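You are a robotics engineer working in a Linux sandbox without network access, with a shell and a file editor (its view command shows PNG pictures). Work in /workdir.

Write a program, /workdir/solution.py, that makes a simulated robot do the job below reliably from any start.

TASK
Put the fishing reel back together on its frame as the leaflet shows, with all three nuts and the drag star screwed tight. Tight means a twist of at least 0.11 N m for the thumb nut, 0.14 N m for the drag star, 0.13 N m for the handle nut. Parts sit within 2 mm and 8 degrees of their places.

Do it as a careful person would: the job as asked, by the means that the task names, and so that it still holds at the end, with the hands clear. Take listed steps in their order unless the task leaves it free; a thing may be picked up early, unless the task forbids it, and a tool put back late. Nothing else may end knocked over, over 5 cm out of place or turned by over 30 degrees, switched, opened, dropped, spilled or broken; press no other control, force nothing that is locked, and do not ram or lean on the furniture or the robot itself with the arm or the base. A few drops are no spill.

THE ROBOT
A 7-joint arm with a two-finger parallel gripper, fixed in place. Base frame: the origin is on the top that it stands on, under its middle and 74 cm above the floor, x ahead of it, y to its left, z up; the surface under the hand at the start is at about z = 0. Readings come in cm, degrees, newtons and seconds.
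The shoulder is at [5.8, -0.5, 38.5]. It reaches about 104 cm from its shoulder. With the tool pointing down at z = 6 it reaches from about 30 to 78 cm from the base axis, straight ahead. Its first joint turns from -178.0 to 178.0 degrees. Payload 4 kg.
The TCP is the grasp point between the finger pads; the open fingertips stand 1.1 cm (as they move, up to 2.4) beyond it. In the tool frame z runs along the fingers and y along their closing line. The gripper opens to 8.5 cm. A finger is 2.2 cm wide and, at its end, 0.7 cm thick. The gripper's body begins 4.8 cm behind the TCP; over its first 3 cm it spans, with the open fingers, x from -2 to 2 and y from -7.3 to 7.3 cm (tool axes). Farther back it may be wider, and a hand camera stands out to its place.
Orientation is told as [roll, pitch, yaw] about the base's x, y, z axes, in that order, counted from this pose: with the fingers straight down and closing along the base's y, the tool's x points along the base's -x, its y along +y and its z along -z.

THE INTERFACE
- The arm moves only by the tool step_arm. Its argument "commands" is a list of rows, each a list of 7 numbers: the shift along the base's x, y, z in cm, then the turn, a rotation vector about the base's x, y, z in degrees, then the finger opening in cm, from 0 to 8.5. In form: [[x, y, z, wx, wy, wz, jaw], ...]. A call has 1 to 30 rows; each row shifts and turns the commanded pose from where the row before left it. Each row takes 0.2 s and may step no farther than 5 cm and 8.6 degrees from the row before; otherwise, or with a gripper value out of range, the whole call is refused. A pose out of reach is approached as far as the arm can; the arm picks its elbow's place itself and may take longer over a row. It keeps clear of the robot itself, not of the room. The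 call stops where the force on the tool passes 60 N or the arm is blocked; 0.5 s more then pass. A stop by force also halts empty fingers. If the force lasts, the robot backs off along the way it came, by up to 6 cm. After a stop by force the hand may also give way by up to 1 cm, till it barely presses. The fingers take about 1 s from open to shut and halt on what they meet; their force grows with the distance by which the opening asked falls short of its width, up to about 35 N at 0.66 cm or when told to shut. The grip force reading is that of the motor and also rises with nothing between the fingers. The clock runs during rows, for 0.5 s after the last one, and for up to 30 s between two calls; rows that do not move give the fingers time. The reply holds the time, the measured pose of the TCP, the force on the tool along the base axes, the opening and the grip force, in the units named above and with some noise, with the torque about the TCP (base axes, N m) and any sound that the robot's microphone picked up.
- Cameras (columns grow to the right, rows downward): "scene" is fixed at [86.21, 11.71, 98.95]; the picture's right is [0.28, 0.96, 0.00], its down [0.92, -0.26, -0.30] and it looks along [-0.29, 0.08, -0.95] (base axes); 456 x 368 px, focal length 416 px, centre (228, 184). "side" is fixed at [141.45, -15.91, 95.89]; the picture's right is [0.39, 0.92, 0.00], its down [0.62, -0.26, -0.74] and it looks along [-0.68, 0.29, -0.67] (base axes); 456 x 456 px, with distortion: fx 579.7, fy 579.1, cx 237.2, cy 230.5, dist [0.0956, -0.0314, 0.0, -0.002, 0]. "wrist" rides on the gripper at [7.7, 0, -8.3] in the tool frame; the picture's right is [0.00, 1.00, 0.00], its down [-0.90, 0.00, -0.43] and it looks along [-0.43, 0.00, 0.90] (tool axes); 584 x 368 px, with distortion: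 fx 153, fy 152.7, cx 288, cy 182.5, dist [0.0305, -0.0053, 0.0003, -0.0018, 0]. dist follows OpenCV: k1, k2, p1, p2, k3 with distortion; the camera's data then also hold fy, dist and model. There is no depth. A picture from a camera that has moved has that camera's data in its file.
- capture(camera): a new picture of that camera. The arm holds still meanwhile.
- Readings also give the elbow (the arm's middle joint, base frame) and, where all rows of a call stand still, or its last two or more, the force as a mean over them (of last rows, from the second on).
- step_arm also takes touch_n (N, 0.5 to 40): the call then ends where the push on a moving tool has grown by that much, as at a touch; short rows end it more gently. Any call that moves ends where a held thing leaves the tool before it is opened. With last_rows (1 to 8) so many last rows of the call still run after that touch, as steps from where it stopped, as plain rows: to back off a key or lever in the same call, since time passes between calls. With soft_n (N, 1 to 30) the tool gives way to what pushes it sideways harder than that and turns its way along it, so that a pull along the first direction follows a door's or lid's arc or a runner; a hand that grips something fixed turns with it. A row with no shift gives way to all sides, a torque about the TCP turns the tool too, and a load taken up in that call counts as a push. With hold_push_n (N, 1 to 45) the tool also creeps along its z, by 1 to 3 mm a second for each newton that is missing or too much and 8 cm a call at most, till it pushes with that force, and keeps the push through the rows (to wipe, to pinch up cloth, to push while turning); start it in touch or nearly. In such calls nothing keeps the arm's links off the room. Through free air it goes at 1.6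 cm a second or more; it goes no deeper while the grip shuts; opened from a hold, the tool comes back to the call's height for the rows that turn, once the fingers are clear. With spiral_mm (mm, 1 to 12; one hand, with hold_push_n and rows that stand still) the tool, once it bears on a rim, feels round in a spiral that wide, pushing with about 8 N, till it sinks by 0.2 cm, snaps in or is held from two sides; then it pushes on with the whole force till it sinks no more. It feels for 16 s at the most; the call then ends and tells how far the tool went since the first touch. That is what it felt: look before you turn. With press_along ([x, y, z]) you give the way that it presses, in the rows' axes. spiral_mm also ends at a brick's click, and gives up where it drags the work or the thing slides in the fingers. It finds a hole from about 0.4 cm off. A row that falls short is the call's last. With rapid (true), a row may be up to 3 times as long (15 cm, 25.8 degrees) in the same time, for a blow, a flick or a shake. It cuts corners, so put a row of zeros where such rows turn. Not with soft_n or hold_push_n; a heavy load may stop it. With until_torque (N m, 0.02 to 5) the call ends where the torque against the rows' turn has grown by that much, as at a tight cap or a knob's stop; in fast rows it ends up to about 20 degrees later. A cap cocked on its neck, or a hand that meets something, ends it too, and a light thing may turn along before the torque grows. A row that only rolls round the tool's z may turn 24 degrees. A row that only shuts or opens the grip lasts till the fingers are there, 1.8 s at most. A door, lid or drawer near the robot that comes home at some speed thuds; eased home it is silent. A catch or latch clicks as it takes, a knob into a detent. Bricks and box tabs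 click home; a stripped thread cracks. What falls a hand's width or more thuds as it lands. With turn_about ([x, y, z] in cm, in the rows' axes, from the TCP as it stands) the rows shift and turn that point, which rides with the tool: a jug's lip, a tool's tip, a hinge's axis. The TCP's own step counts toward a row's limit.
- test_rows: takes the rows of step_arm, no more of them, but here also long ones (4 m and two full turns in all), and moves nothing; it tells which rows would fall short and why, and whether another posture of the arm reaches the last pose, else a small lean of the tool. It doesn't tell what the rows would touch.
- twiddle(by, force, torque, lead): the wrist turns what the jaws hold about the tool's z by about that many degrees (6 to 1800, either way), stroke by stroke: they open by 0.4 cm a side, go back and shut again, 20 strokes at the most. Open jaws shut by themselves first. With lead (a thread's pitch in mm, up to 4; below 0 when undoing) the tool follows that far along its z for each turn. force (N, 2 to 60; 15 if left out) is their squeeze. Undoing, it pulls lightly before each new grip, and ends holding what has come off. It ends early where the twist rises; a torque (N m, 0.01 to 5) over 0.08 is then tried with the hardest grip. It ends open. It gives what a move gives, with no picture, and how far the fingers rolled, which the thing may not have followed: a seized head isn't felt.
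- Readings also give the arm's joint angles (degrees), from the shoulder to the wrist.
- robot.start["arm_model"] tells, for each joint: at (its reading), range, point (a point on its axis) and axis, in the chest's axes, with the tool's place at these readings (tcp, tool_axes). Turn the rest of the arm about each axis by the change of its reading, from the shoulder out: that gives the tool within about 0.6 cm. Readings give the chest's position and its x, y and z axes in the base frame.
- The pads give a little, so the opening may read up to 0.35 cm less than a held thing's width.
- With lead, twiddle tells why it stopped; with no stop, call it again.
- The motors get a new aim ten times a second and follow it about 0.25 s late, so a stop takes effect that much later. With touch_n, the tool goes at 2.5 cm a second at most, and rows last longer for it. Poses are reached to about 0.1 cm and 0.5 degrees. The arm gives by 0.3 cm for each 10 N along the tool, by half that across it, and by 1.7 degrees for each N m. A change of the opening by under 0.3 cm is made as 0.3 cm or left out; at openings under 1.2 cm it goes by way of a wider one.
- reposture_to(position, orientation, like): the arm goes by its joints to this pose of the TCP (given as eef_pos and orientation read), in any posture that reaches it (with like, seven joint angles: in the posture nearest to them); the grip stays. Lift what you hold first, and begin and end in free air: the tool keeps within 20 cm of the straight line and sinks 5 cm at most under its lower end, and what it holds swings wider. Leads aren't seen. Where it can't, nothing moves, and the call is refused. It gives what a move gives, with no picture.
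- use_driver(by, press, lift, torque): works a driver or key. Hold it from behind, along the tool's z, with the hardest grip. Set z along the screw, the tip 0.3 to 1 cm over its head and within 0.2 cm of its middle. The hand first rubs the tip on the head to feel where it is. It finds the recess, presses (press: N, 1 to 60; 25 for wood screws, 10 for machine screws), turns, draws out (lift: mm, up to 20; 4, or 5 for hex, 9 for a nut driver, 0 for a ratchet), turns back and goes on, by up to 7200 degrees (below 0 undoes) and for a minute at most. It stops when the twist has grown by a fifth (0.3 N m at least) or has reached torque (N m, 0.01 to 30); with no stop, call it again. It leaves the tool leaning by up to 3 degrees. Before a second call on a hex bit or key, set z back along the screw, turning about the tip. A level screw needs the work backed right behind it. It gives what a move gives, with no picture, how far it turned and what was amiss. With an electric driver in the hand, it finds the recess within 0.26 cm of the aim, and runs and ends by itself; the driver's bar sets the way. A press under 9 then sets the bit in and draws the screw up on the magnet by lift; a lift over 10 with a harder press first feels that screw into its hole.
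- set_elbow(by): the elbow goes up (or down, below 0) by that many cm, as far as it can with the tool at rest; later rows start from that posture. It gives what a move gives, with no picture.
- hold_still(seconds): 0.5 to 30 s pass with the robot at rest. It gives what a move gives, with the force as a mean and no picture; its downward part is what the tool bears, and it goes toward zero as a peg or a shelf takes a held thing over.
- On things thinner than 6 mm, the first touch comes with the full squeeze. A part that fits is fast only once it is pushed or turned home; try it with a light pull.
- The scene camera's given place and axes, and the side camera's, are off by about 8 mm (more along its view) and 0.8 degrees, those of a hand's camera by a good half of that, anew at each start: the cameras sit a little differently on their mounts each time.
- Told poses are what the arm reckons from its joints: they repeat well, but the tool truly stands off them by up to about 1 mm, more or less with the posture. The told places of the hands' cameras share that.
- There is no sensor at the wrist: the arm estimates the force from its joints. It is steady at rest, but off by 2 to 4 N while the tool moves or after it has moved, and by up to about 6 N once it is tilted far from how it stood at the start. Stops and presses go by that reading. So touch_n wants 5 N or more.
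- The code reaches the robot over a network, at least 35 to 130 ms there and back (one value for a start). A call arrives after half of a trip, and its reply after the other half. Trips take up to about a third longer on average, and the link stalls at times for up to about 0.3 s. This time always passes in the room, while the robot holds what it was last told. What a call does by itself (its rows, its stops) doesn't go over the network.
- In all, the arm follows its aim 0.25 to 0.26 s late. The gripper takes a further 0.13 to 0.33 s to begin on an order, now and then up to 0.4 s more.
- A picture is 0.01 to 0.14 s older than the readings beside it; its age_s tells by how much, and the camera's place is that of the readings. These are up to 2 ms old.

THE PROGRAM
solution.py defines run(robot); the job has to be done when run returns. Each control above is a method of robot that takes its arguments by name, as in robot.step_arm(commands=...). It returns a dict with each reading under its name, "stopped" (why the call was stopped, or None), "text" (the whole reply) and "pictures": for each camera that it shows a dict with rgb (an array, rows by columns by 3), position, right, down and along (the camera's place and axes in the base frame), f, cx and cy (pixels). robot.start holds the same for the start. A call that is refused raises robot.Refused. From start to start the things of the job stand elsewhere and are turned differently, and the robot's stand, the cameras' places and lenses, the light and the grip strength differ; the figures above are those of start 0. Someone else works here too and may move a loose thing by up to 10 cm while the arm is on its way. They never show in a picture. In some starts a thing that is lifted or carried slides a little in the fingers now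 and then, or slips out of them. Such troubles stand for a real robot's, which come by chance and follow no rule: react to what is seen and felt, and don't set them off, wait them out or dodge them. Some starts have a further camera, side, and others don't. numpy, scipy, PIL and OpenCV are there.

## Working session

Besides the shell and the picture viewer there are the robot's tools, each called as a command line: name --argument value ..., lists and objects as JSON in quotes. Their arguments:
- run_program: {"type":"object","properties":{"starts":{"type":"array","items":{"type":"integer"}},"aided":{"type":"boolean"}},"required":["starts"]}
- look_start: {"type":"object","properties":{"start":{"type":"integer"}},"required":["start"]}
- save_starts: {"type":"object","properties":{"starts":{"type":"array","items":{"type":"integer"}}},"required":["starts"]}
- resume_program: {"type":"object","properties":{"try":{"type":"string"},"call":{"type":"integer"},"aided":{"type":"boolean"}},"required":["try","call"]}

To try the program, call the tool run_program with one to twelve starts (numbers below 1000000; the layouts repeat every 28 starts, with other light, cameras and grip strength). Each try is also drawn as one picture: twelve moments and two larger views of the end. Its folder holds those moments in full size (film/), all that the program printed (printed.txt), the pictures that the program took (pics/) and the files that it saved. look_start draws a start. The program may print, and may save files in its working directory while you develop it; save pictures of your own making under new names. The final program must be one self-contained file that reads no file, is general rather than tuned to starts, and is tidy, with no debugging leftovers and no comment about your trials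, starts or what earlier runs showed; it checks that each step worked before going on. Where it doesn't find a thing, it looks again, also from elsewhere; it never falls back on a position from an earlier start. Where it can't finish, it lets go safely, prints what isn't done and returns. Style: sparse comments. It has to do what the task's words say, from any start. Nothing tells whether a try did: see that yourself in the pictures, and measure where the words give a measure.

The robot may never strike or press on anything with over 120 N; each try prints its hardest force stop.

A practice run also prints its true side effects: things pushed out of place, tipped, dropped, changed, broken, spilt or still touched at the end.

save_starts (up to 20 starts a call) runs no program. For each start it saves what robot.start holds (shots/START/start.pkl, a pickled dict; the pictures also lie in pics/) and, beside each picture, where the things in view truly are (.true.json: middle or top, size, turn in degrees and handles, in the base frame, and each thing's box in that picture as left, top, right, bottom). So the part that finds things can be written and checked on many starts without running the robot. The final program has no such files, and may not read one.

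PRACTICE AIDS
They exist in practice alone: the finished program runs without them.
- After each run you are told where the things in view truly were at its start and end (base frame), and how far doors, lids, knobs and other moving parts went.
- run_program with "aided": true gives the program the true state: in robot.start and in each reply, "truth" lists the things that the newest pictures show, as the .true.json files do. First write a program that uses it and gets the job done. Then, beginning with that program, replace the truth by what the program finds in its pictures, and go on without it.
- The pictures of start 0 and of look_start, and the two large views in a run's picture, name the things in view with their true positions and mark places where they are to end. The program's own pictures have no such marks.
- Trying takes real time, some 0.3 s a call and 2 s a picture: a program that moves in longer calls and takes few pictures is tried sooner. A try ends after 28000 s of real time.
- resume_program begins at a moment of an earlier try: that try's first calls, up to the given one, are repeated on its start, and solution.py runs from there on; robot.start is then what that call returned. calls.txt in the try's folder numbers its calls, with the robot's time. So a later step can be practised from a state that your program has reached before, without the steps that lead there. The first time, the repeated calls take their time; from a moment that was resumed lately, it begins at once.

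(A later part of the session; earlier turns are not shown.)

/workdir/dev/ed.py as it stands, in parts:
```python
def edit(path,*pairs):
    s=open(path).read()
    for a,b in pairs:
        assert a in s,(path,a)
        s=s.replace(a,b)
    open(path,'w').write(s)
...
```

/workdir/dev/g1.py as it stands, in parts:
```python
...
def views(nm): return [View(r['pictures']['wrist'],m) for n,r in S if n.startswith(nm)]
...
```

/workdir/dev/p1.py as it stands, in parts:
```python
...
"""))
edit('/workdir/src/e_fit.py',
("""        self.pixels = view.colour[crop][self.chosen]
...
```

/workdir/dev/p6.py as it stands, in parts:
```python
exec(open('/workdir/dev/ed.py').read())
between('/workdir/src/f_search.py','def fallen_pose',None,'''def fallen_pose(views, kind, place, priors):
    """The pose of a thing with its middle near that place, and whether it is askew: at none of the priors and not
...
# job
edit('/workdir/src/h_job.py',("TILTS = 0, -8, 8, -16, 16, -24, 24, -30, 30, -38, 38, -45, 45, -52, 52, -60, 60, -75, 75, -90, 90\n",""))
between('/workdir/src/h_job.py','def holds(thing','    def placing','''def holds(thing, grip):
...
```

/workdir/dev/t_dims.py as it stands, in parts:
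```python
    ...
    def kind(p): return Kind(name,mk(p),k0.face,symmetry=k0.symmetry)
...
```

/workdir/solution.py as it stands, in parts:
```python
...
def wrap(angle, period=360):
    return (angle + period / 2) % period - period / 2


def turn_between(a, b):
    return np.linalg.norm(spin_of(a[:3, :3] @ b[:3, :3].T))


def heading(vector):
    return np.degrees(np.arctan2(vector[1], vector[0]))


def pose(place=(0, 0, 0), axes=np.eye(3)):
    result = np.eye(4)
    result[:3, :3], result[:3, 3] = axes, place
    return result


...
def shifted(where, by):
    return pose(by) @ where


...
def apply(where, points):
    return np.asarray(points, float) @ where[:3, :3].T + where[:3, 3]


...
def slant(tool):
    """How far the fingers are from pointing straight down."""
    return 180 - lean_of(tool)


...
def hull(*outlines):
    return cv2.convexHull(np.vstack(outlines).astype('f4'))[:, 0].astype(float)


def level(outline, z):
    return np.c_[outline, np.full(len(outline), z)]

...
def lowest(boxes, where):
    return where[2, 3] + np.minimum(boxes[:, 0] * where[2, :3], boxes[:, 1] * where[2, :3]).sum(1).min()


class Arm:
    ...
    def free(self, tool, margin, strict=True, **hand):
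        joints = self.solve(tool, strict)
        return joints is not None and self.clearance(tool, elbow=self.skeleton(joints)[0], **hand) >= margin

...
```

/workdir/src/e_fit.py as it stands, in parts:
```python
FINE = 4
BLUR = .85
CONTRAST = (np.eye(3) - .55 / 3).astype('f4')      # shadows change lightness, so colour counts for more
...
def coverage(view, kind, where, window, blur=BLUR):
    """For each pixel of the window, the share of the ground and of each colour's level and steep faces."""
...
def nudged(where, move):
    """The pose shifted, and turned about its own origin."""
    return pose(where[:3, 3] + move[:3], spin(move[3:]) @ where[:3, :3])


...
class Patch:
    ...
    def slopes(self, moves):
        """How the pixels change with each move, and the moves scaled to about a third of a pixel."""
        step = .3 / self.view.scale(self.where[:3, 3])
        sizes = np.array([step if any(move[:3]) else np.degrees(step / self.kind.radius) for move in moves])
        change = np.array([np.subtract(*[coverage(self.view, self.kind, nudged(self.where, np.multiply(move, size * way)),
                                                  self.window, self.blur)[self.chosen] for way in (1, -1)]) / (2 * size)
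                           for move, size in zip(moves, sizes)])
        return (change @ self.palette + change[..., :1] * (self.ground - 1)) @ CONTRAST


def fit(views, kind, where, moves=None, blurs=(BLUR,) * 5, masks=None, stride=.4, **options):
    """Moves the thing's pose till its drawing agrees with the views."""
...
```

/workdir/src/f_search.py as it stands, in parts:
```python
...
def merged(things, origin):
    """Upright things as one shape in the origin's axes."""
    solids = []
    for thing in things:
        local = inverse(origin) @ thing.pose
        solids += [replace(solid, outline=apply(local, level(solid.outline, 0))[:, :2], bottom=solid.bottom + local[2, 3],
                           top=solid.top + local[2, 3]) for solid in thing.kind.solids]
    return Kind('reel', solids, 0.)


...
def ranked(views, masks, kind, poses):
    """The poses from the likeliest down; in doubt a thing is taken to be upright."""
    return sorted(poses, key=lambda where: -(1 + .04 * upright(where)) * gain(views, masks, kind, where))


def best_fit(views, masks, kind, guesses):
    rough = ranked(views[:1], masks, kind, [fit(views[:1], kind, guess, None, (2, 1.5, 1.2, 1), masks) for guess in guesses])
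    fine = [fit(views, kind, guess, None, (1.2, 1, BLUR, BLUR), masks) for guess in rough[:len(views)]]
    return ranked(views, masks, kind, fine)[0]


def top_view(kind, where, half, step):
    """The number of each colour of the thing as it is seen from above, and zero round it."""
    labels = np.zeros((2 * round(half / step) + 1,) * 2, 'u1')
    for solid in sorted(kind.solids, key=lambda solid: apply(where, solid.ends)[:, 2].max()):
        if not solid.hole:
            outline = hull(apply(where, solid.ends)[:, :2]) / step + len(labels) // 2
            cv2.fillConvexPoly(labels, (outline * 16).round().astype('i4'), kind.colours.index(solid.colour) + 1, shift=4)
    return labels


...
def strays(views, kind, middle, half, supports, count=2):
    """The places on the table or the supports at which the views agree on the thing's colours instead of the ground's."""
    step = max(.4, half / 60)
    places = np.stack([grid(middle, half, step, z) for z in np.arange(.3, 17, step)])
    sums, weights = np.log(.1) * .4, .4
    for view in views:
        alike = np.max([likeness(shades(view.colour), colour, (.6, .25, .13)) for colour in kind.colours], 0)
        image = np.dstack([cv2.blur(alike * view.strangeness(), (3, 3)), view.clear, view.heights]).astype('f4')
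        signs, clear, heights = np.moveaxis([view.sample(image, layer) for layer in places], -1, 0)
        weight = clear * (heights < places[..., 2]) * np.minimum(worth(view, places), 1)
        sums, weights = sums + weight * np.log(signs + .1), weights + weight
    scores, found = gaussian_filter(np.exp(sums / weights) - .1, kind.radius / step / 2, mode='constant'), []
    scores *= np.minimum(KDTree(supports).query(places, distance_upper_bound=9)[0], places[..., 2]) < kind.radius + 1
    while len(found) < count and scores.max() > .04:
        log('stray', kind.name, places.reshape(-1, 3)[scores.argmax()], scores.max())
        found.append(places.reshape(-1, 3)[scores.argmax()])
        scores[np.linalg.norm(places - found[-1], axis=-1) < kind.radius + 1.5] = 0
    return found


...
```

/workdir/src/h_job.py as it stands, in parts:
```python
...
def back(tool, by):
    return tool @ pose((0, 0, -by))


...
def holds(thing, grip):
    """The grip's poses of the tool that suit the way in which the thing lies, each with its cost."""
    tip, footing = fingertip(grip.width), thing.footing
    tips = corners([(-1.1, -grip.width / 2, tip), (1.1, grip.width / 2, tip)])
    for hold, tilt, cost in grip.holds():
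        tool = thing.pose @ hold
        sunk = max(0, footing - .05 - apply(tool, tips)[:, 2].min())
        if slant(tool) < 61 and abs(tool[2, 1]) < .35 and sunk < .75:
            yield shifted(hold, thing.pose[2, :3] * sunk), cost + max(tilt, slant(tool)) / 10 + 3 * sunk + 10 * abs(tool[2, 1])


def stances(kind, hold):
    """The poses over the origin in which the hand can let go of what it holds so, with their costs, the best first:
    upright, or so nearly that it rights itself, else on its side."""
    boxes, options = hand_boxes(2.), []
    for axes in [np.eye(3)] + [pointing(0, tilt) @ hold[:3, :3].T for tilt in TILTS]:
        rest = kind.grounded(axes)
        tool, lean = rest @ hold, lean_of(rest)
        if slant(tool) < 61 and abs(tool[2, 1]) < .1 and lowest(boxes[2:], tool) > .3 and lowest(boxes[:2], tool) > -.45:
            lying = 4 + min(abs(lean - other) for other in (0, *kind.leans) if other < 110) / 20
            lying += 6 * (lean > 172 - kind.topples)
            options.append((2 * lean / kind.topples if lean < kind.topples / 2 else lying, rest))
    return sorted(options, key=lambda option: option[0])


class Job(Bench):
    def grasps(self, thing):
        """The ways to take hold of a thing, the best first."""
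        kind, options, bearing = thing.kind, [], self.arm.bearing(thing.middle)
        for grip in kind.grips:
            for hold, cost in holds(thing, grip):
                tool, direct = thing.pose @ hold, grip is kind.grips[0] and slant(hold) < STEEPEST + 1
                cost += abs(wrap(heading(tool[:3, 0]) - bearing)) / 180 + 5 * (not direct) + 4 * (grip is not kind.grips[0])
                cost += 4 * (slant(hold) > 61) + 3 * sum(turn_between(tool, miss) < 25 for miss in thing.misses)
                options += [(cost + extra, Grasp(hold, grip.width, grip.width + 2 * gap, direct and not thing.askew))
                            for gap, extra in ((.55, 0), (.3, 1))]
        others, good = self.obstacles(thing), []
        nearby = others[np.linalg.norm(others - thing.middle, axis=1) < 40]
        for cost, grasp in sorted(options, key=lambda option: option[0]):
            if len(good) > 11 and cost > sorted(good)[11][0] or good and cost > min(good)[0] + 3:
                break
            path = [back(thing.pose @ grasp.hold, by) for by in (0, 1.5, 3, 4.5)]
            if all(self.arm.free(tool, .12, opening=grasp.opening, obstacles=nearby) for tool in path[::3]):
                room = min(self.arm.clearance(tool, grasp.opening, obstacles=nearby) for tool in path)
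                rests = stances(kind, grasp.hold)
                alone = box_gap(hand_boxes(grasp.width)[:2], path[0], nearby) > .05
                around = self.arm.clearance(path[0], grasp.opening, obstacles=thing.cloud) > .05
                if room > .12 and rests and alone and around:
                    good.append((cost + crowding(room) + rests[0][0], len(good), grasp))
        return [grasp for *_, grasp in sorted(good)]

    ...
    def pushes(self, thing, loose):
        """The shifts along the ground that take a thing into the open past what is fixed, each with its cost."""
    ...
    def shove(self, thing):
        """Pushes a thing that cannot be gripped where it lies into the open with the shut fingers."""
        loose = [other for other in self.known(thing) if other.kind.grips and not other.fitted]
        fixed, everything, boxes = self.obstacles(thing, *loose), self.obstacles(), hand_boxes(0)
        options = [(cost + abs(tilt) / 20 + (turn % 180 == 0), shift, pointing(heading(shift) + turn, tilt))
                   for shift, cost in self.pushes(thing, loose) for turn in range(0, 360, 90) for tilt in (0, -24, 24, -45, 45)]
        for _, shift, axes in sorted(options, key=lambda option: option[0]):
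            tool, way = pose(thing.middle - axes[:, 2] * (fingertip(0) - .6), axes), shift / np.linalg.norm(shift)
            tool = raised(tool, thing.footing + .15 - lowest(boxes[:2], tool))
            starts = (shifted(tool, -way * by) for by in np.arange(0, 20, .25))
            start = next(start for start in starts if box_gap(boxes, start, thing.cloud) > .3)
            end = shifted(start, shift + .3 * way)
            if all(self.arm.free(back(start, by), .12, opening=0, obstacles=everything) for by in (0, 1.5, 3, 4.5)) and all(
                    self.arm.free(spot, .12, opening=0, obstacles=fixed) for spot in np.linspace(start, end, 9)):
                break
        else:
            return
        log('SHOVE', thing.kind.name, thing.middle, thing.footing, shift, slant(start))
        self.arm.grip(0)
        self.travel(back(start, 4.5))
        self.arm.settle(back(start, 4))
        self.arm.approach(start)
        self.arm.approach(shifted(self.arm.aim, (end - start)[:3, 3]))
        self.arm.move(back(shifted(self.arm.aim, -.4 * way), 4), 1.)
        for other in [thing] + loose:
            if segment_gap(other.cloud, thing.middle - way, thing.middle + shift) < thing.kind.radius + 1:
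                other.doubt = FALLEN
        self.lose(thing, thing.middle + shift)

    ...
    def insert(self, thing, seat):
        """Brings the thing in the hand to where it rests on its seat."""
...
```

```bash
cd /workdir; cp -r src dev/src_v6; cat > /tmp/e1.py <<'EOF'
import sys; sys.path.insert(0,'dev')
from ed import *
edit('src/e_fit.py',
("""        change = np.array([np.subtract(*[coverage(self.view, self.kind, nudged(self.where, np.multiply(move, size * way)),
                                                  self.window, self.blur)[self.chosen] for way in (1, -1)]) / (2 * size)
                           for move, size in zip(moves, sizes)])
""",
"""
        def shares(move):
            return coverage(self.view, self.kind, nudged(self.where, move), self.window, self.blur)[self.chosen]

        change = np.array([(shares(np.multiply(move, size)) - shares(np.multiply(move, -size))) / (2 * size)
                           for move, size in zip(moves, sizes)])
"""),
('"""How the pixels change with each move, and the moves scaled to about a third of a pixel."""','"""How the pixels change with each move, taken over about a third of a pixel."""'),
("FINE = 4\n","\n# ---------------------------------------------------------------- fitting shapes to pictures\n\nFINE = 4\n"),
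)
edit('src/f_search.py',
("""        solids += [replace(solid, outline=apply(local, level(solid.outline, 0))[:, :2], bottom=solid.bottom + local[2, 3],
                           top=solid.top + local[2, 3]) for solid in thing.kind.solids]
""",
"""        solids += [replace(solid, outline=apply(local, level(solid.outline, 0))[:, :2],
                           bottom=solid.bottom + local[2, 3], top=solid.top + local[2, 3])
                   for solid in thing.kind.solids]
"""),
("""    rough = ranked(views[:1], masks, kind, [fit(views[:1], kind, guess, None, (2, 1.5, 1.2, 1), masks) for guess in guesses])
    fine = [fit(views, kind, guess, None, (1.2, 1, BLUR, BLUR), masks) for guess in rough[:len(views)]]
""",
"""    rough = [fit(views[:1], kind, guess, None, (2, 1.5, 1.2, 1), masks) for guess in guesses]
    rough = ranked(views[:1], masks, kind, rough)[:len(views)]
    fine = [fit(views, kind, guess, None, (1.2, 1, BLUR, BLUR), masks) for guess in rough]
"""),
("""            outline = hull(apply(where, solid.ends)[:, :2]) / step + len(labels) // 2
            cv2.fillConvexPoly(labels, (outline * 16).round().astype('i4'), kind.colours.index(solid.colour) + 1, shift=4)
""",
"""            outline = 16 * (hull(apply(where, solid.ends)[:, :2]) / step + len(labels) // 2)
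            cv2.fillConvexPoly(labels, outline.round().astype('i4'), kind.colours.index(solid.colour) + 1, shift=4)
"""),
('''"""The places on the table or the supports at which the views agree on the thing's colours instead of the ground's."""''',
 '''"""The places on the table or the supports at which the views show the thing's colours, not the ground's."""'''),
)
edit('src/h_job.py',
("""            yield shifted(hold, thing.pose[2, :3] * sunk), cost + max(tilt, slant(tool)) / 10 + 3 * sunk + 10 * abs(tool[2, 1])
""",
"""            cost += max(tilt, slant(tool)) / 10 + 3 * sunk + 10 * abs(tool[2, 1])
            yield shifted(hold, thing.pose[2, :3] * sunk), cost
"""),
("""        if slant(tool) < 61 and abs(tool[2, 1]) < .1 and lowest(boxes[2:], tool) > .3 and lowest(boxes[:2], tool) > -.45:
""",
"""        clear = lowest(boxes[2:], tool) > .3 and lowest(boxes[:2], tool) > -.45
        if clear and slant(tool) < 61 and abs(tool[2, 1]) < .1:
"""),
("""                cost += abs(wrap(heading(tool[:3, 0]) - bearing)) / 180 + 5 * (not direct) + 4 * (grip is not kind.grips[0])
                cost += 4 * (slant(hold) > 61) + 3 * sum(turn_between(tool, miss) < 25 for miss in thing.misses)
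""",
"""                cost += abs(wrap(heading(tool[:3, 0]) - bearing)) / 180
                cost += 5 * (not direct) + 4 * (grip is not kind.grips[0]) + 4 * (slant(hold) > 61)
                cost += 3 * sum(turn_between(tool, miss) < 25 for miss in thing.misses)
"""),
("""                   for shift, cost in self.pushes(thing, loose) for turn in range(0, 360, 90) for tilt in (0, -24, 24, -45, 45)]
""",
"""                   for shift, cost in self.pushes(thing, loose)
                   for turn in range(0, 360, 90) for tilt in (0, -24, 24, -45, 45)]
"""),
("""            if all(self.arm.free(back(start, by), .12, opening=0, obstacles=everything) for by in (0, 1.5, 3, 4.5)) and all(
                    self.arm.free(spot, .12, opening=0, obstacles=fixed) for spot in np.linspace(start, end, 9)):
                break
""",
"""            path = [(back(start, by), everything) for by in (0, 1.5, 3, 4.5)]
            path += [(spot, fixed) for spot in np.linspace(start, end, 9)]
            if all(self.arm.free(spot, .12, opening=0, obstacles=points) for spot, points in path):
                break
"""),
)
EOF
python /tmp/e1.py
cat > dev/final.sh <<'EOF'
#!/bin/bash
# the final file: the sources without their log lines
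cd /workdir; python - <<'PY'
import glob,re
parts=[]
for f in sorted(glob.glob('src/[a-y]_*.py')):
    parts.append(''.join(l for l in open(f) if not re.match(r'\s*(log|tag)\(',l)).strip('\n'))
open('solution.py','w').write('\n\n\n'.join(parts)+'\n')
PY
python -m py_compile solution.py
EOF
dev/final.sh; awk 'length>120 {print FILENAME": "FNR": "length}' solution.py; grep -n -B3 -A2 '^# ---' solution.py; python -m pyflakes solution.py 2>&1 | head; wc -l solution.py; grep -n 'log(\|tag(\|_tb' solution.py
```

```text
28-    """The job cannot be finished."""
29-
30-
31:# ---------------------------------------------------------------- geometry
32-
33-def spin(vector):
--
131-    return np.c_[outline, np.full(len(outline), z)]
132-
133-
134:# ---------------------------------------------------------------- the things
135-
136-# Colours are given as multiples of the table's colour.
--
347-    Seat(HANDLE_NUT, (*SHAFT, 14.4), 15.7, 15, .13, 1)]
348-
349-
350:# ---------------------------------------------------------------- the arm
351-
352-CAMERA = np.array([7.7, 0., -8.3])
--
629-            self.move(goal, **dict(touch_n=TOUCH) if self.load else {})
630-
631-
632:# ---------------------------------------------------------------- pictures
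633-
634-SQUARE = np.ones((3, 3), 'u1')
--
748-    return best
749-
750-
751:# ---------------------------------------------------------------- fitting shapes to pictures
752-
753-FINE = 4
--
914-    return frame @ flat(*best(*[middle + np.arange(-5, 6) * step for middle, step in zip(rough, (.4, .3, 1))]))
915-
916-
917:# ---------------------------------------------------------------- finding things
918-
919-FAIR, POOR = .32, .25
--
1200-    return (grounded, perched, leaning)[best], best > 0
1201-
1202-
1203:# ---------------------------------------------------------------- the bench
1204-
1205-OUTLOOKS = (-30, 9), (-30, -15), (0, -18), (30, -15), (30, 9), (0, 12)
--
1423-        return [Thing(FRAME, self.frame)] + [thing for thing in self.things if thing.fitted and thing not in without]
1424-
1425-
1426:# ---------------------------------------------------------------- the job
1427-
1428-STEEPEST = 30       # a part taken with the hand tilted more than this is set down and taken anew
python3.13: No module named pyflakes
1851 solution.py
645:    r, g, b = np.moveaxis(np.log(np.maximum(colour, 0) + .03) - .03, -1, 0)
1156:    sums, weights = np.log(.1) * .4, .4
1162:        sums, weights = sums + weight * np.log(signs + .1), weights + weight
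```

run_program --starts '[196,197,198,199,200,201,202,203,204,205,206,207]'

```text
start 196: the program ran to its end; ended at 1577 s after 502 calls; force stops 0; side effects: none; picture: runs/028_start196/film.png
truly, at the start (base frame, cm): line spool middle [50.5, 41.7, 4.1], turned 149.0 degrees; bridge plate middle [42.1, -0.6, 3.7], turned -93.0 degrees; pinion middle [22.5, 18.6, 0.7], turned 43.0 degrees; main gear middle [36.6, 13.0, 0.5], turned -36.0 degrees; drag washer middle [28.8, 21.4, 1.7], turned 37.0 degrees; drag sleeve middle [51.5, 15.1, 1.4], turned -96.0 degrees; side cover middle [68.2, 30.7, 1.9], turned -14.0 degrees; paddle handle middle [87.2, 33.7, 1.6], turned -126.0 degrees; thumb nut middle [77.4, 40.8, 0.8], turned 115.0 degrees; thumb nut middle [59.1, 33.3, 0.8], turned -134.0 degrees; drag star middle [78.7, 20.9, 0.5], turned -134.0 degrees; handle nut middle [58.0, 14.3, 0.9], turned -89.0 degrees; spool block middle [31.0, 37.0, 0.7], turned 0.0 degrees; washer peg middle [28.8, 21.4, 1.1], turned 37.0 degrees; leaflet middle [58.8, 62.1, 13.3], turned 0.0 degrees
truly, at the end (base frame, cm): line spool middle [50.0, 29.0, 6.6], turned 119.0 degrees; bridge plate middle [50.0, 28.6, 12.1], turned 0.0 degrees; pinion middle [49.9, 28.9, 9.6], turned -92.0 degrees; main gear middle [50.0, 26.2, 9.4], turned 17.0 degrees; drag washer middle [50.0, 26.2, 10.1], turned 61.0 degrees; drag sleeve middle [50.0, 26.2, 11.6], turned -82.0 degrees; side cover middle [50.0, 28.6, 10.7], turned 0.0 degrees; paddle handle middle [50.0, 26.3, 15.5], turned 180.0 degrees; thumb nut middle [53.6, 29.6, 12.0], turned 81.0 degrees; thumb nut middle [46.5, 29.6, 12.0], turned 169.0 degrees; drag star middle [50.0, 26.3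, 13.5], turned -120.0 degrees; handle nut middle [50.0, 26.3, 15.3], turned -112.0 degrees; washer peg middle [28.8, 21.4, 1.1], turned 37.0 degrees; spool block middle [31.0, 37.0, 0.7], turned 0.0 degrees
The reel is assembled, with its nuts and the drag star tight.

start 197: the program ran to its end; ended at 1860 s after 614 calls; force stops 0; side effects: none; picture: runs/028_start197/film.png
truly, at the start (base frame, cm): line spool middle [44.7, 31.0, 4.1], turned -170.0 degrees; bridge plate middle [52.5, 60.1, 3.7], turned -137.0 degrees; pinion middle [17.6, 41.7, 0.7], turned 156.0 degrees; main gear middle [36.1, 63.7, 0.5], turned 85.0 degrees; drag washer middle [34.6, 53.3, 1.7], turned -68.0 degrees; drag sleeve middle [20.8, 26.4, 1.4], turned -158.0 degrees; side cover middle [29.8, 2.7, 1.9], turned -124.0 degrees; paddle handle middle [45.3, -10.4, 1.6], turned 53.0 degrees; thumb nut middle [20.8, 33.6, 0.8], turned -112.0 degrees; thumb nut middle [36.6, -9.4, 0.8], turned 126.0 degrees; drag star middle [18.1, 9.1, 0.5], turned -4.0 degrees; handle nut middle [33.2, 13.0, 0.9], turned 85.0 degrees; washer peg middle [34.6, 53.3, 1.1], turned -68.0 degrees; spool block middle [42.0, 44.0, 0.7], turned -90.0 degrees
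truly, at the end (base frame, cm): line spool middle [33.9, 25.0, 6.6], turned -137.0 degrees; bridge plate middle [33.6, 25.0, 12.1], turned -90.0 degrees; pinion middle [33.9, 24.9, 9.6], turned 109.0 degrees; main gear middle [31.3, 25.0, 9.4], turned 17.0 degrees; drag washer middle [31.3, 25.0, 10.1], turned -111.0 degrees; drag sleeve middle [31.2, 24.9, 11.6], turned 107.0 degrees; side cover middle [33.6, 25.0, 10.7], turned -90.0 degrees; paddle handle middle [31.3, 25.0, 15.5], turned 89.0 degrees; thumb nut middle [34.6, 28.5, 12.0], turned -166.0 degrees; thumb nut middle [34.6, 21.4, 12.0], turned -159.0 degrees; drag star middle [31.2, 25.0, 13.5], turned 60.0 degrees; handle nut middle [31.2, 25.0, 15.3], turned 68.0 degrees; spool block middle [42.0, 44.0, 0.7], turned -90.0 degrees; washer peg middle [34.6, 53.3, 1.1], turned -68.0 degrees
The line spool slipped out of the fingers; looking for it.
Trying again, as the grip missed the pinion.
The main gear slipped out of the fingers; looking for it.
The main gear slipped out of the fingers; looking for it.
The drag sleeve slipped out of the fingers; looking for it.
The reel is assembled, with its nuts and the drag star tight.

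start 198: the program ran to its end; ended at 1541 s after 482 calls; force stops 0; side effects: none; picture: runs/028_start198/film.png
truly, at the start (base frame, cm): line spool middle [1.0, 40.6, 4.1], turned 99.0 degrees; bridge plate middle [42.6, 12.6, 3.7], turned 61.0 degrees; pinion middle [38.5, 42.3, 0.7], turned -105.0 degrees; main gear middle [50.5, 47.7, 0.5], turned 0.0 degrees; drag washer middle [10.4, 30.0, 1.7], turned 4.0 degrees; drag sleeve middle [65.1, 48.9, 1.4], turned 68.0 degrees; side cover middle [73.9, 23.3, 1.9], turned -101.0 degrees; paddle handle middle [78.4, 36.5, 1.6], turned 8.0 degrees; thumb nut middle [43.9, 48.1, 0.8], turned -148.0 degrees; thumb nut middle [54.0, 32.4, 0.8], turned -157.0 degrees; drag star middle [88.2, 28.9, 0.5], turned -54.0 degrees; handle nut middle [60.2, 44.9, 0.9], turned 13.0 degrees
truly, at the end (base frame, cm): line spool middle [45.0, 34.0, 6.6], turned -16.0 degrees; bridge plate middle [45.0, 33.6, 12.1], turned -1.0 degrees; main gear middle [45.0, 31.3, 9.4], turned 46.0 degrees; drag washer middle [44.9, 31.3, 10.1], turned -13.0 degrees; drag sleeve middle [44.9, 31.3, 11.6], turned 55.0 degrees; side cover middle [44.9, 33.6, 10.7], turned -1.0 degrees; paddle handle middle [45.0, 31.2, 15.5], turned -1.0 degrees; thumb nut middle [41.5, 34.6, 12.0], turned 125.0 degrees; thumb nut middle [48.6, 34.6, 12.0], turned 164.0 degrees; drag star middle [44.9, 31.3, 13.5], turned -75.0 degrees; handle nut middle [44.9, 31.3, 15.3], turned -27.0 degrees; spool block middle [26.0, 42.0, 0.7], turned 0.0 degrees; washer peg middle [10.4, 30.0, 1.1], turned 4.0 degrees; leaflet middle [48.0, 63.9, 13.3], turned 1.0 degrees
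Trying again, as the line spool slid in the fingers.
The reel is assembled, with its nuts and the drag star tight.

start 199: the program ran to its end; ended at 1479 s after 447 calls; force stops 0; side effects: none; picture: runs/028_start199/film.png
truly, at the start (base frame, cm): line spool middle [46.2, 44.8, 4.1], turned -29.0 degrees; bridge plate middle [84.4, 20.5, 3.7], turned -100.0 degrees; pinion middle [27.0, 23.1, 0.7], turned -65.0 degrees; main gear middle [62.3, 55.2, 0.5], turned 37.0 degrees; drag washer middle [78.2, 50.0, 1.7], turned 163.0 degrees; drag sleeve middle [35.5, 47.9, 1.4], turned -134.0 degrees; side cover middle [0.4, 35.8, 1.9], turned -155.0 degrees; paddle handle middle [25.2, 60.8, 1.6], turned -73.0 degrees; thumb nut middle [32.8, 32.7, 0.8], turned 166.0 degrees; thumb nut middle [34.2, 55.7, 0.8], turned -78.0 degrees; drag star middle [28.0, 45.4, 0.5], turned -156.0 degrees; handle nut middle [54.5, 36.0, 0.9], turned -84.0 degrees
truly, at the end (base frame, cm): line spool middle [44.9, 36.1, 6.6], turned -58.0 degrees; bridge plate middle [45.0, 36.4, 12.1], turned -180.0 degrees; pinion middle [44.9, 36.1, 9.6], turned -50.0 degrees; main gear middle [45.0, 38.8, 9.4], turned 83.0 degrees; drag washer middle [44.9, 38.8, 10.1], turned 93.0 degrees; drag sleeve middle [44.9, 38.7, 11.6], turned -135.0 degrees; side cover middle [45.0, 36.4, 10.7], turned 180.0 degrees; paddle handle middle [44.9, 38.8, 15.5], turned 180.0 degrees; thumb nut middle [48.5, 35.4, 12.0], turned 60.0 degrees; thumb nut middle [41.4, 35.4, 12.0], turned -136.0 degrees; drag star middle [44.9, 38.8, 13.5], turned -179.0 degrees; handle nut middle [44.9, 38.8, 15.3], turned -101.0 degrees; leaflet middle [44.5, 4.2, 13.3], turned -179.0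 degrees; spool block middle [64.0, 28.0, 0.7], turned -180.0 degrees
The reel is assembled, with its nuts and the drag star tight.

start 200: the program ran to its end; ended at 1571 s after 481 calls; force stops 0; side effects: none; picture: runs/028_start200/film.png
truly, at the start (base frame, cm): line spool middle [53.8, -23.0, 4.1], turned -133.0 degrees; bridge plate middle [25.4, -19.2, 3.7], turned 6.0 degrees; pinion middle [63.5, -12.1, 0.7], turned 168.0 degrees; main gear middle [36.0, -35.2, 0.5], turned -135.0 degrees; drag washer middle [44.1, -23.9, 1.7], turned 15.0 degrees; drag sleeve middle [45.3, -12.6, 1.4], turned 109.0 degrees; side cover middle [59.8, 13.9, 1.9], turned -130.0 degrees; paddle handle middle [70.0, 26.3, 1.6], turned 98.0 degrees; thumb nut middle [54.8, -11.4, 0.8], turned -152.0 degrees; thumb nut middle [73.7, 17.8, 0.8], turned 121.0 degrees; drag star middle [68.5, -15.4, 0.5], turned 55.0 degrees; handle nut middle [43.8, 6.1, 0.9], turned -79.0 degrees; washer peg middle [44.1, -23.9, 1.1], turned 15.0 degrees; spool block middle [31.1, -8.5, 0.7], turned 45.0 degrees
truly, at the end (base frame, cm): line spool middle [50.2, -0.7, 6.6], turned -73.0 degrees; bridge plate middle [50.4, -1.0, 12.1], turned 45.0 degrees; pinion middle [50.2, -0.8, 9.6], turned 109.0 degrees; main gear middle [52.0, -2.7, 9.4], turned -135.0 degrees; drag washer middle [52.1, -2.7, 10.1], turned 29.0 degrees; drag sleeve middle [52.1, -2.6, 11.6], turned 108.0 degrees; side cover middle [50.5, -1.0, 10.7], turned 45.0 degrees; paddle handle middle [52.2, -2.7, 15.5], turned 45.0 degrees; thumb nut middle [47.3, -2.8, 12.0], turned 132.0 degrees; thumb nut middle [52.3, 2.2, 12.0], turned 124.0 degrees; drag star middle [52.1, -2.7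, 13.5], turned 60.0 degrees; handle nut middle [52.1, -2.7, 15.3], turned 167.0 degrees; leaflet middle [30.4, 22.5, 13.3], turned 42.0 degrees; spool block middle [31.1, -8.5, 0.7], turned 45.0 degrees; washer peg middle [44.1, -23.9, 1.1], turned 15.0 degrees
Trying again, as the pinion has moved.
The side cover slipped out of the fingers; looking for it.
The reel is assembled, with its nuts and the drag star tight.

start 201: the program ran to its end; ended at 1629 s after 514 calls; force stops 0; side effects: none; picture: runs/028_start201/film.png
truly, at the start (base frame, cm): line spool middle [34.0, 28.1, 4.1], turned -169.0 degrees; bridge plate middle [12.1, 47.1, 3.7], turned -145.0 degrees; pinion middle [47.4, 11.9, 0.7], turned 135.0 degrees; main gear middle [39.0, 16.9, 0.5], turned -32.0 degrees; drag washer middle [17.8, 28.2, 1.7], turned 9.0 degrees; drag sleeve middle [69.3, 20.1, 1.4], turned 24.0 degrees; side cover middle [56.0, 39.0, 1.9], turned -76.0 degrees; paddle handle middle [80.4, 43.4, 1.6], turned 44.0 degrees; thumb nut middle [65.6, 35.5, 0.8], turned 107.0 degrees; thumb nut middle [54.4, 19.2, 0.8], turned 174.0 degrees; drag star middle [83.2, 25.9, 0.5], turned 149.0 degrees; handle nut middle [73.9, 32.0, 0.9], turned 53.0 degrees
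truly, at the end (base frame, cm): line spool middle [45.0, 29.0, 6.6], turned 161.0 degrees; bridge plate middle [44.9, 28.6, 12.1], turned 0.0 degrees; pinion middle [45.0, 29.0, 9.6], turned 133.0 degrees; main gear middle [45.0, 26.3, 9.4], turned 104.0 degrees; drag washer middle [45.0, 26.2, 10.1], turned -1.0 degrees; drag sleeve middle [45.0, 26.3, 11.6], turned 43.0 degrees; side cover middle [45.0, 28.6, 10.7], turned -1.0 degrees; paddle handle middle [45.0, 26.2, 15.5], turned 180.0 degrees; thumb nut middle [48.6, 29.6, 12.0], turned 64.0 degrees; thumb nut middle [41.5, 29.6, 12.0], turned 111.0 degrees; drag star middle [44.9, 26.2, 13.5], turned -150.0 degrees; handle nut middle [44.9, 26.2, 15.3], turned 21.0 degrees; spool block middle [26.0, 37.0, 0.7], turned 0.0 degrees; washer peg middle [17.8, 28.2, 1.1], turned 9.0 degrees; leaflet middle [42.2, 59.7, 13.3], turned 5.0 degrees
Trying again, as the pinion has moved.
The main gear slipped out of the fingers; looking for it.
The reel is assembled, with its nuts and the drag star tight.

start 202: the program ran to its end; ended at 1449 s after 448 calls; force stops 0; side effects: none; picture: runs/028_start202/film.png
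truly, at the start (base frame, cm): line spool middle [44.1, -3.1, 4.1], turned 180.0 degrees; bridge plate middle [57.3, -36.4, 3.7], turned -78.0 degrees; pinion middle [80.0, -9.7, 0.7], turned 59.0 degrees; main gear middle [73.3, -21.0, 0.5], turned 140.0 degrees; drag washer middle [76.9, -13.4, 1.7], turned 144.0 degrees; drag sleeve middle [32.5, 16.0, 1.4], turned -18.0 degrees; side cover middle [25.8, 29.4, 1.9], turned -31.0 degrees; paddle handle middle [71.3, 5.9, 1.6], turned -43.0 degrees; thumb nut middle [19.7, 5.3, 0.8], turned -39.0 degrees; thumb nut middle [63.0, -14.2, 0.8], turned -132.0 degrees; drag star middle [40.3, 18.0, 0.5], turned 52.0 degrees; handle nut middle [44.3, 10.0, 0.9], turned -8.0 degrees; leaflet middle [28.2, -23.5, 13.3], turned 140.0 degrees; spool block middle [65.0, -25.5, 0.7], turned 135.0 degrees
truly, at the end (base frame, cm): line spool middle [57.2, -6.4, 6.6], turned 150.0 degrees; bridge plate middle [57.6, -6.1, 12.1], turned 135.0 degrees; pinion middle [57.3, -6.3, 9.6], turned 33.0 degrees; main gear middle [59.3, -4.5, 9.4], turned -159.0 degrees; drag washer middle [59.2, -4.4, 10.1], turned 163.0 degrees; drag sleeve middle [59.2, -4.4, 11.6], turned -63.0 degrees; side cover middle [57.5, -6.1, 10.7], turned 135.0 degrees; paddle handle middle [59.2, -4.5, 15.5], turned -45.0 degrees; thumb nut middle [54.3, -4.3, 12.0], turned -70.0 degrees; thumb nut middle [59.4, -9.3, 12.0], turned -167.0 degrees; drag star middle [59.2, -4.5, 13.5], turned 16.0 degrees; handle nut middle [59.2, -4.5, 15.3], turned -48.0 degrees; leaflet middle [28.2, -23.5, 13.3], turned 140.0 degrees; washer peg middle [76.9, -13.4, 1.1], turned 144.0 degrees; spool block middle [65.0, -25.5, 0.7], turned 135.0 degrees
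The reel is assembled, with its nuts and the drag star tight.

start 203: the program ran to its end; ended at 1693 s after 512 calls; force stops 0; side effects: none; picture: runs/028_start203/film.png
truly, at the start (base frame, cm): line spool middle [29.1, 28.0, 4.1], turned -128.0 degrees; bridge plate middle [33.4, 46.5, 3.7], turned -147.0 degrees; pinion middle [38.5, 15.8, 0.7], turned 26.0 degrees; main gear middle [15.6, 50.6, 0.5], turned 110.0 degrees; drag washer middle [11.1, 29.4, 1.7], turned 2.0 degrees; drag sleeve middle [17.4, 29.6, 1.4], turned -27.0 degrees; side cover middle [77.6, 37.1, 1.9], turned 144.0 degrees; paddle handle middle [77.9, 16.6, 1.6], turned -99.0 degrees; thumb nut middle [30.3, 35.4, 0.8], turned -34.0 degrees; thumb nut middle [50.5, 9.9, 0.8], turned 106.0 degrees; drag star middle [61.0, 38.6, 0.5], turned 108.0 degrees; handle nut middle [47.0, 50.7, 0.9], turned 134.0 degrees
truly, at the end (base frame, cm): line spool middle [40.0, 34.0, 6.6], turned -157.0 degrees; bridge plate middle [40.0, 33.6, 12.1], turned -1.0 degrees; pinion middle [40.0, 34.0, 9.6], turned 115.0 degrees; main gear middle [39.9, 31.3, 9.4], turned 126.0 degrees; drag washer middle [39.9, 31.3, 10.1], turned -28.0 degrees; drag sleeve middle [40.0, 31.3, 11.6], turned -63.0 degrees; side cover middle [40.0, 33.6, 10.7], turned 1.0 degrees; paddle handle middle [39.8, 31.2, 15.5], turned 0.0 degrees; thumb nut middle [43.5, 34.6, 12.0], turned -48.0 degrees; thumb nut middle [36.4, 34.6, 12.0], turned 62.0 degrees; drag star middle [39.9, 31.3, 13.5], turned 139.0 degrees; handle nut middle [39.9, 31.3, 15.3], turned 89.0 degrees; spool block middle [21.0, 42.0, 0.7], turned 0.0 degrees; washer peg middle [11.1, 29.4, 1.1], turned 2.0 degrees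; leaflet middle [33.0, 66.4, 13.3], turned -3.0 degrees
The bridge plate slipped out of the fingers; looking for it.
The side cover slipped out of the fingers; looking for it.
The reel is assembled, with its nuts and the drag star tight.

start 204: the program ran to its end; ended at 1706 s after 550 calls; force stops 0; side effects: none; picture: runs/028_start204/film.png
truly, at the start (base frame, cm): line spool middle [12.5, 53.7, 4.1], turned 79.0 degrees; bridge plate middle [17.6, 24.7, 3.7], turned 101.0 degrees; pinion middle [29.3, 40.1, 0.7], turned 46.0 degrees; main gear middle [31.6, 23.8, 0.5], turned -155.0 degrees; drag washer middle [12.1, 36.8, 1.7], turned 30.0 degrees; drag sleeve middle [85.2, 24.7, 1.4], turned -59.0 degrees; side cover middle [58.0, 39.2, 1.9], turned 134.0 degrees; paddle handle middle [50.6, 15.8, 1.6], turned 49.0 degrees; thumb nut middle [52.8, 24.0, 0.8], turned -12.0 degrees; thumb nut middle [56.5, 29.9, 0.8], turned 0.0 degrees; drag star middle [81.1, 51.5, 0.5], turned -37.0 degrees; handle nut middle [63.7, 22.0, 0.9], turned 126.0 degrees; spool block middle [21.0, 42.0, 0.7], turned 0.0 degrees; washer peg middle [12.1, 36.8, 1.1], turned 30.0 degrees
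truly, at the end (base frame, cm): line spool middle [40.0, 34.0, 6.6], turned 49.0 degrees; bridge plate middle [40.1, 33.6, 12.1], turned 0.0 degrees; main gear middle [40.1, 31.2, 9.4], turned -82.0 degrees; drag washer middle [40.0, 31.3, 10.1], turned 16.0 degrees; drag sleeve middle [40.1, 31.2, 11.6], turned -83.0 degrees; side cover middle [40.1, 33.6, 10.7], turned 0.0 degrees; paddle handle middle [40.2, 31.2, 15.5], turned 0.0 degrees; thumb nut middle [43.5, 34.6, 12.0], turned -33.0 degrees; thumb nut middle [36.4, 34.6, 12.0], turned -69.0 degrees; drag star middle [40.1, 31.2, 13.5], turned -30.0 degrees; handle nut middle [40.1, 31.2, 15.3], turned 118.0 degrees; spool block middle [21.0, 42.0, 0.7], turned 0.0 degrees; washer peg middle [12.1, 36.8, 1.1], turned 30.0 degrees; leaflet middle [51.5, 63.6, 13.3], turned 7.0 degrees
The bridge plate slipped out of the fingers; looking for it.
Trying again, as the main gear slid in the fingers.
Trying again, as the side cover slid in the fingers.
The reel is assembled, with its nuts and the drag star tight.

start 205: the program ran to its end; ended at 1555 s after 491 calls; force stops 0; side effects: none; picture: runs/028_start205/film.png
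truly, at the start (base frame, cm): line spool middle [75.1, 15.0, 4.1], turned -139.0 degrees; bridge plate middle [44.9, 15.9, 3.7], turned 36.0 degrees; pinion middle [62.2, 21.5, 0.7], turned 28.0 degrees; main gear middle [55.7, -11.6, 0.5], turned -170.0 degrees; drag washer middle [41.5, -11.4, 1.7], turned 59.0 degrees; drag sleeve middle [71.2, 22.5, 1.4], turned 5.0 degrees; side cover middle [69.6, 5.9, 1.9], turned -58.0 degrees; paddle handle middle [80.7, 35.5, 1.6], turned -130.0 degrees; thumb nut middle [76.1, 38.8, 0.8], turned -98.0 degrees; thumb nut middle [63.9, 25.5, 0.8], turned 70.0 degrees; drag star middle [70.0, 36.4, 0.5], turned -152.0 degrees; handle nut middle [77.2, 0.3, 0.9], turned -113.0 degrees; leaflet middle [36.2, 31.6, 13.3], turned 44.0 degrees; spool block middle [38.2, 5.7, 0.7], turned 45.0 degrees
truly, at the end (base frame, cm): line spool middle [57.3, 13.4, 6.6], turned -124.0 degrees; bridge plate middle [57.6, 13.1, 12.1], turned 45.0 degrees; pinion middle [57.4, 13.4, 9.6], turned -61.0 degrees; main gear middle [59.3, 11.5, 9.4], turned 170.0 degrees; drag washer middle [59.3, 11.5, 10.1], turned 57.0 degrees; drag sleeve middle [59.3, 11.5, 11.6], turned 4.0 degrees; side cover middle [57.6, 13.1, 10.7], turned 45.0 degrees; paddle handle middle [59.3, 11.5, 15.5], turned -136.0 degrees; thumb nut middle [59.4, 16.4, 12.0], turned -108.0 degrees; thumb nut middle [54.3, 11.3, 12.0], turned 3.0 degrees; drag star middle [59.2, 11.5, 13.5], turned -163.0 degrees; handle nut middle [59.2, 11.5, 15.3], turned -138.0 degrees; leaflet middle [36.2, 31.6, 13.3], turned 44.0 degrees; spool block middle [38.2, 5.7, 0.7], turned 45.0 degrees
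The reel is assembled, with its nuts and the drag star tight.

start 206: the program ran to its end; ended at 1641 s after 532 calls; force stops 0; side effects: none; picture: runs/028_start206/film.png
truly, at the start (base frame, cm): line spool middle [61.5, -9.0, 4.1], turned -152.0 degrees; bridge plate middle [16.8, -22.3, 3.7], turned -128.0 degrees; pinion middle [44.8, -20.1, 0.7], turned -19.0 degrees; main gear middle [52.3, -13.5, 0.5], turned 49.0 degrees; drag washer middle [40.2, -30.3, 1.7], turned 68.0 degrees; drag sleeve middle [39.1, -2.5, 1.4], turned 1.0 degrees; side cover middle [61.4, 9.4, 1.9], turned -49.0 degrees; paddle handle middle [67.6, 20.9, 1.6], turned 84.0 degrees; thumb nut middle [58.2, 24.4, 0.8], turned 32.0 degrees; thumb nut middle [74.8, 33.3, 0.8], turned 124.0 degrees; drag star middle [77.6, 0.4, 0.5], turned -61.0 degrees; handle nut middle [41.5, -12.0, 0.9], turned 91.0 degrees; leaflet middle [34.6, 24.8, 13.3], turned 53.0 degrees; spool block middle [31.1, -8.5, 0.7], turned 45.0 degrees
truly, at the end (base frame, cm): line spool middle [50.2, -0.6, 6.6], turned -77.0 degrees; bridge plate middle [50.5, -0.9, 12.1], turned 45.0 degrees; pinion middle [50.2, -0.6, 9.6], turned 30.0 degrees; main gear middle [52.1, -2.5, 9.4], turned 20.0 degrees; drag washer middle [52.2, -2.5, 10.1], turned 78.0 degrees; drag sleeve middle [52.2, -2.5, 11.6], turned 6.0 degrees; side cover middle [50.5, -1.0, 10.7], turned 45.0 degrees; paddle handle middle [52.1, -2.5, 15.5], turned 45.0 degrees; thumb nut middle [52.3, 2.2, 12.0], turned 11.0 degrees; thumb nut middle [47.3, -2.8, 12.0], turned 70.0 degrees; drag star middle [52.2, -2.5, 13.5], turned -60.0 degrees; handle nut middle [52.2, -2.5, 15.3], turned 71.0 degrees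; leaflet middle [34.6, 24.8, 13.3], turned 53.0 degrees; spool block middle [31.1, -8.5, 0.7], turned 45.0 degrees
Trying again, as the line spool slid in the fingers.
The bridge plate slipped out of the fingers; looking for it.
Trying again, as the bridge plate did not go on.
Trying again, as the pinion has moved.
The reel is assembled, with its nuts and the drag star tight.

start 207: the program ran to its end; ended at 1637 s after 516 calls; force stops 0; side effects: none; picture: runs/028_start207/film.png
truly, at the start (base frame, cm): line spool middle [29.0, 12.6, 4.1], turned -3.0 degrees; bridge plate middle [19.4, 38.9, 3.7], turned -57.0 degrees; pinion middle [74.9, 33.8, 0.7], turned -44.0 degrees; main gear middle [49.7, 18.6, 0.5], turned -2.0 degrees; drag washer middle [30.9, 25.0, 1.7], turned -9.0 degrees; drag sleeve middle [67.2, 8.1, 1.4], turned 99.0 degrees; side cover middle [62.9, 42.5, 1.9], turned -43.0 degrees; paddle handle middle [94.7, 22.4, 1.6], turned -150.0 degrees; thumb nut middle [58.1, 21.3, 0.8], turned -41.0 degrees; thumb nut middle [64.6, 25.1, 0.8], turned -165.0 degrees; drag star middle [92.9, 41.1, 0.5], turned 104.0 degrees; handle nut middle [48.2, 37.6, 0.9], turned -123.0 degrees
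truly, at the end (base frame, cm): line spool middle [55.0, 29.0, 6.6], turned -3.0 degrees; bridge plate middle [54.9, 28.6, 12.1], turned -1.0 degrees; pinion middle [55.0, 29.0, 9.6], turned -119.0 degrees; main gear middle [54.9, 26.3, 9.4], turned 72.0 degrees; drag washer middle [54.9, 26.3, 10.1], turned -2.0 degrees; drag sleeve middle [54.9, 26.2, 11.6], turned 136.0 degrees; side cover middle [55.0, 28.6, 10.7], turned -1.0 degrees; paddle handle middle [55.0, 26.4, 15.5], turned 180.0 degrees; thumb nut middle [58.6, 29.6, 12.0], turned -7.0 degrees; thumb nut middle [51.5, 29.6, 12.0], turned 122.0 degrees; drag star middle [54.9, 26.3, 13.5], turned -160.0 degrees; handle nut middle [54.9, 26.3, 15.3], turned -174.0 degrees; washer peg middle [30.9, 25.0, 1.1], turned -9.0 degrees; spool block middle [36.0, 37.0, 0.7], turned 0.0 degrees; leaflet middle [50.7, 62.5, 13.3], turned -3.0 degrees
Trying again, as the grip missed the drag sleeve.
The reel is assembled, with its nuts and the drag star tight.
```

```bash
cd /workdir; cp solution.py dev/solution_028.py; ls runs/028_start204 runs/028_start204/film; ls runs/028_start204/pics | head -8; ls runs/028_start204/pics | wc -l; du -sh runs; df -h . | tail -1; tail -5 runs/028_start204/calls.txt
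```

```text
runs/028_start204:
calls.txt
film
film.png
pics
printed.txt
solution.py

runs/028_start204/film:
00_0s.png
01_45s.png
02_84s.png
03_162s.png
04_263s.png
05_337s.png
06_469s.png
07_584s.png
08_923s.png
09_1301s.png
10_1454s.png
11_1706s.png
000_scene.json
000_scene.png
000_side.json
000_side.png
000_wrist.json
000_wrist.png
004_wrist.json
004_wrist.png
186
5.7G	runs
/dev/vda        252G  7.2G   74G   9% /
546 1698.5 s capture
547 1700.9 s reposture_to
548 1701.0 s capture
549 1704.0 s step_arm
550 1705.6 s step_arm
```

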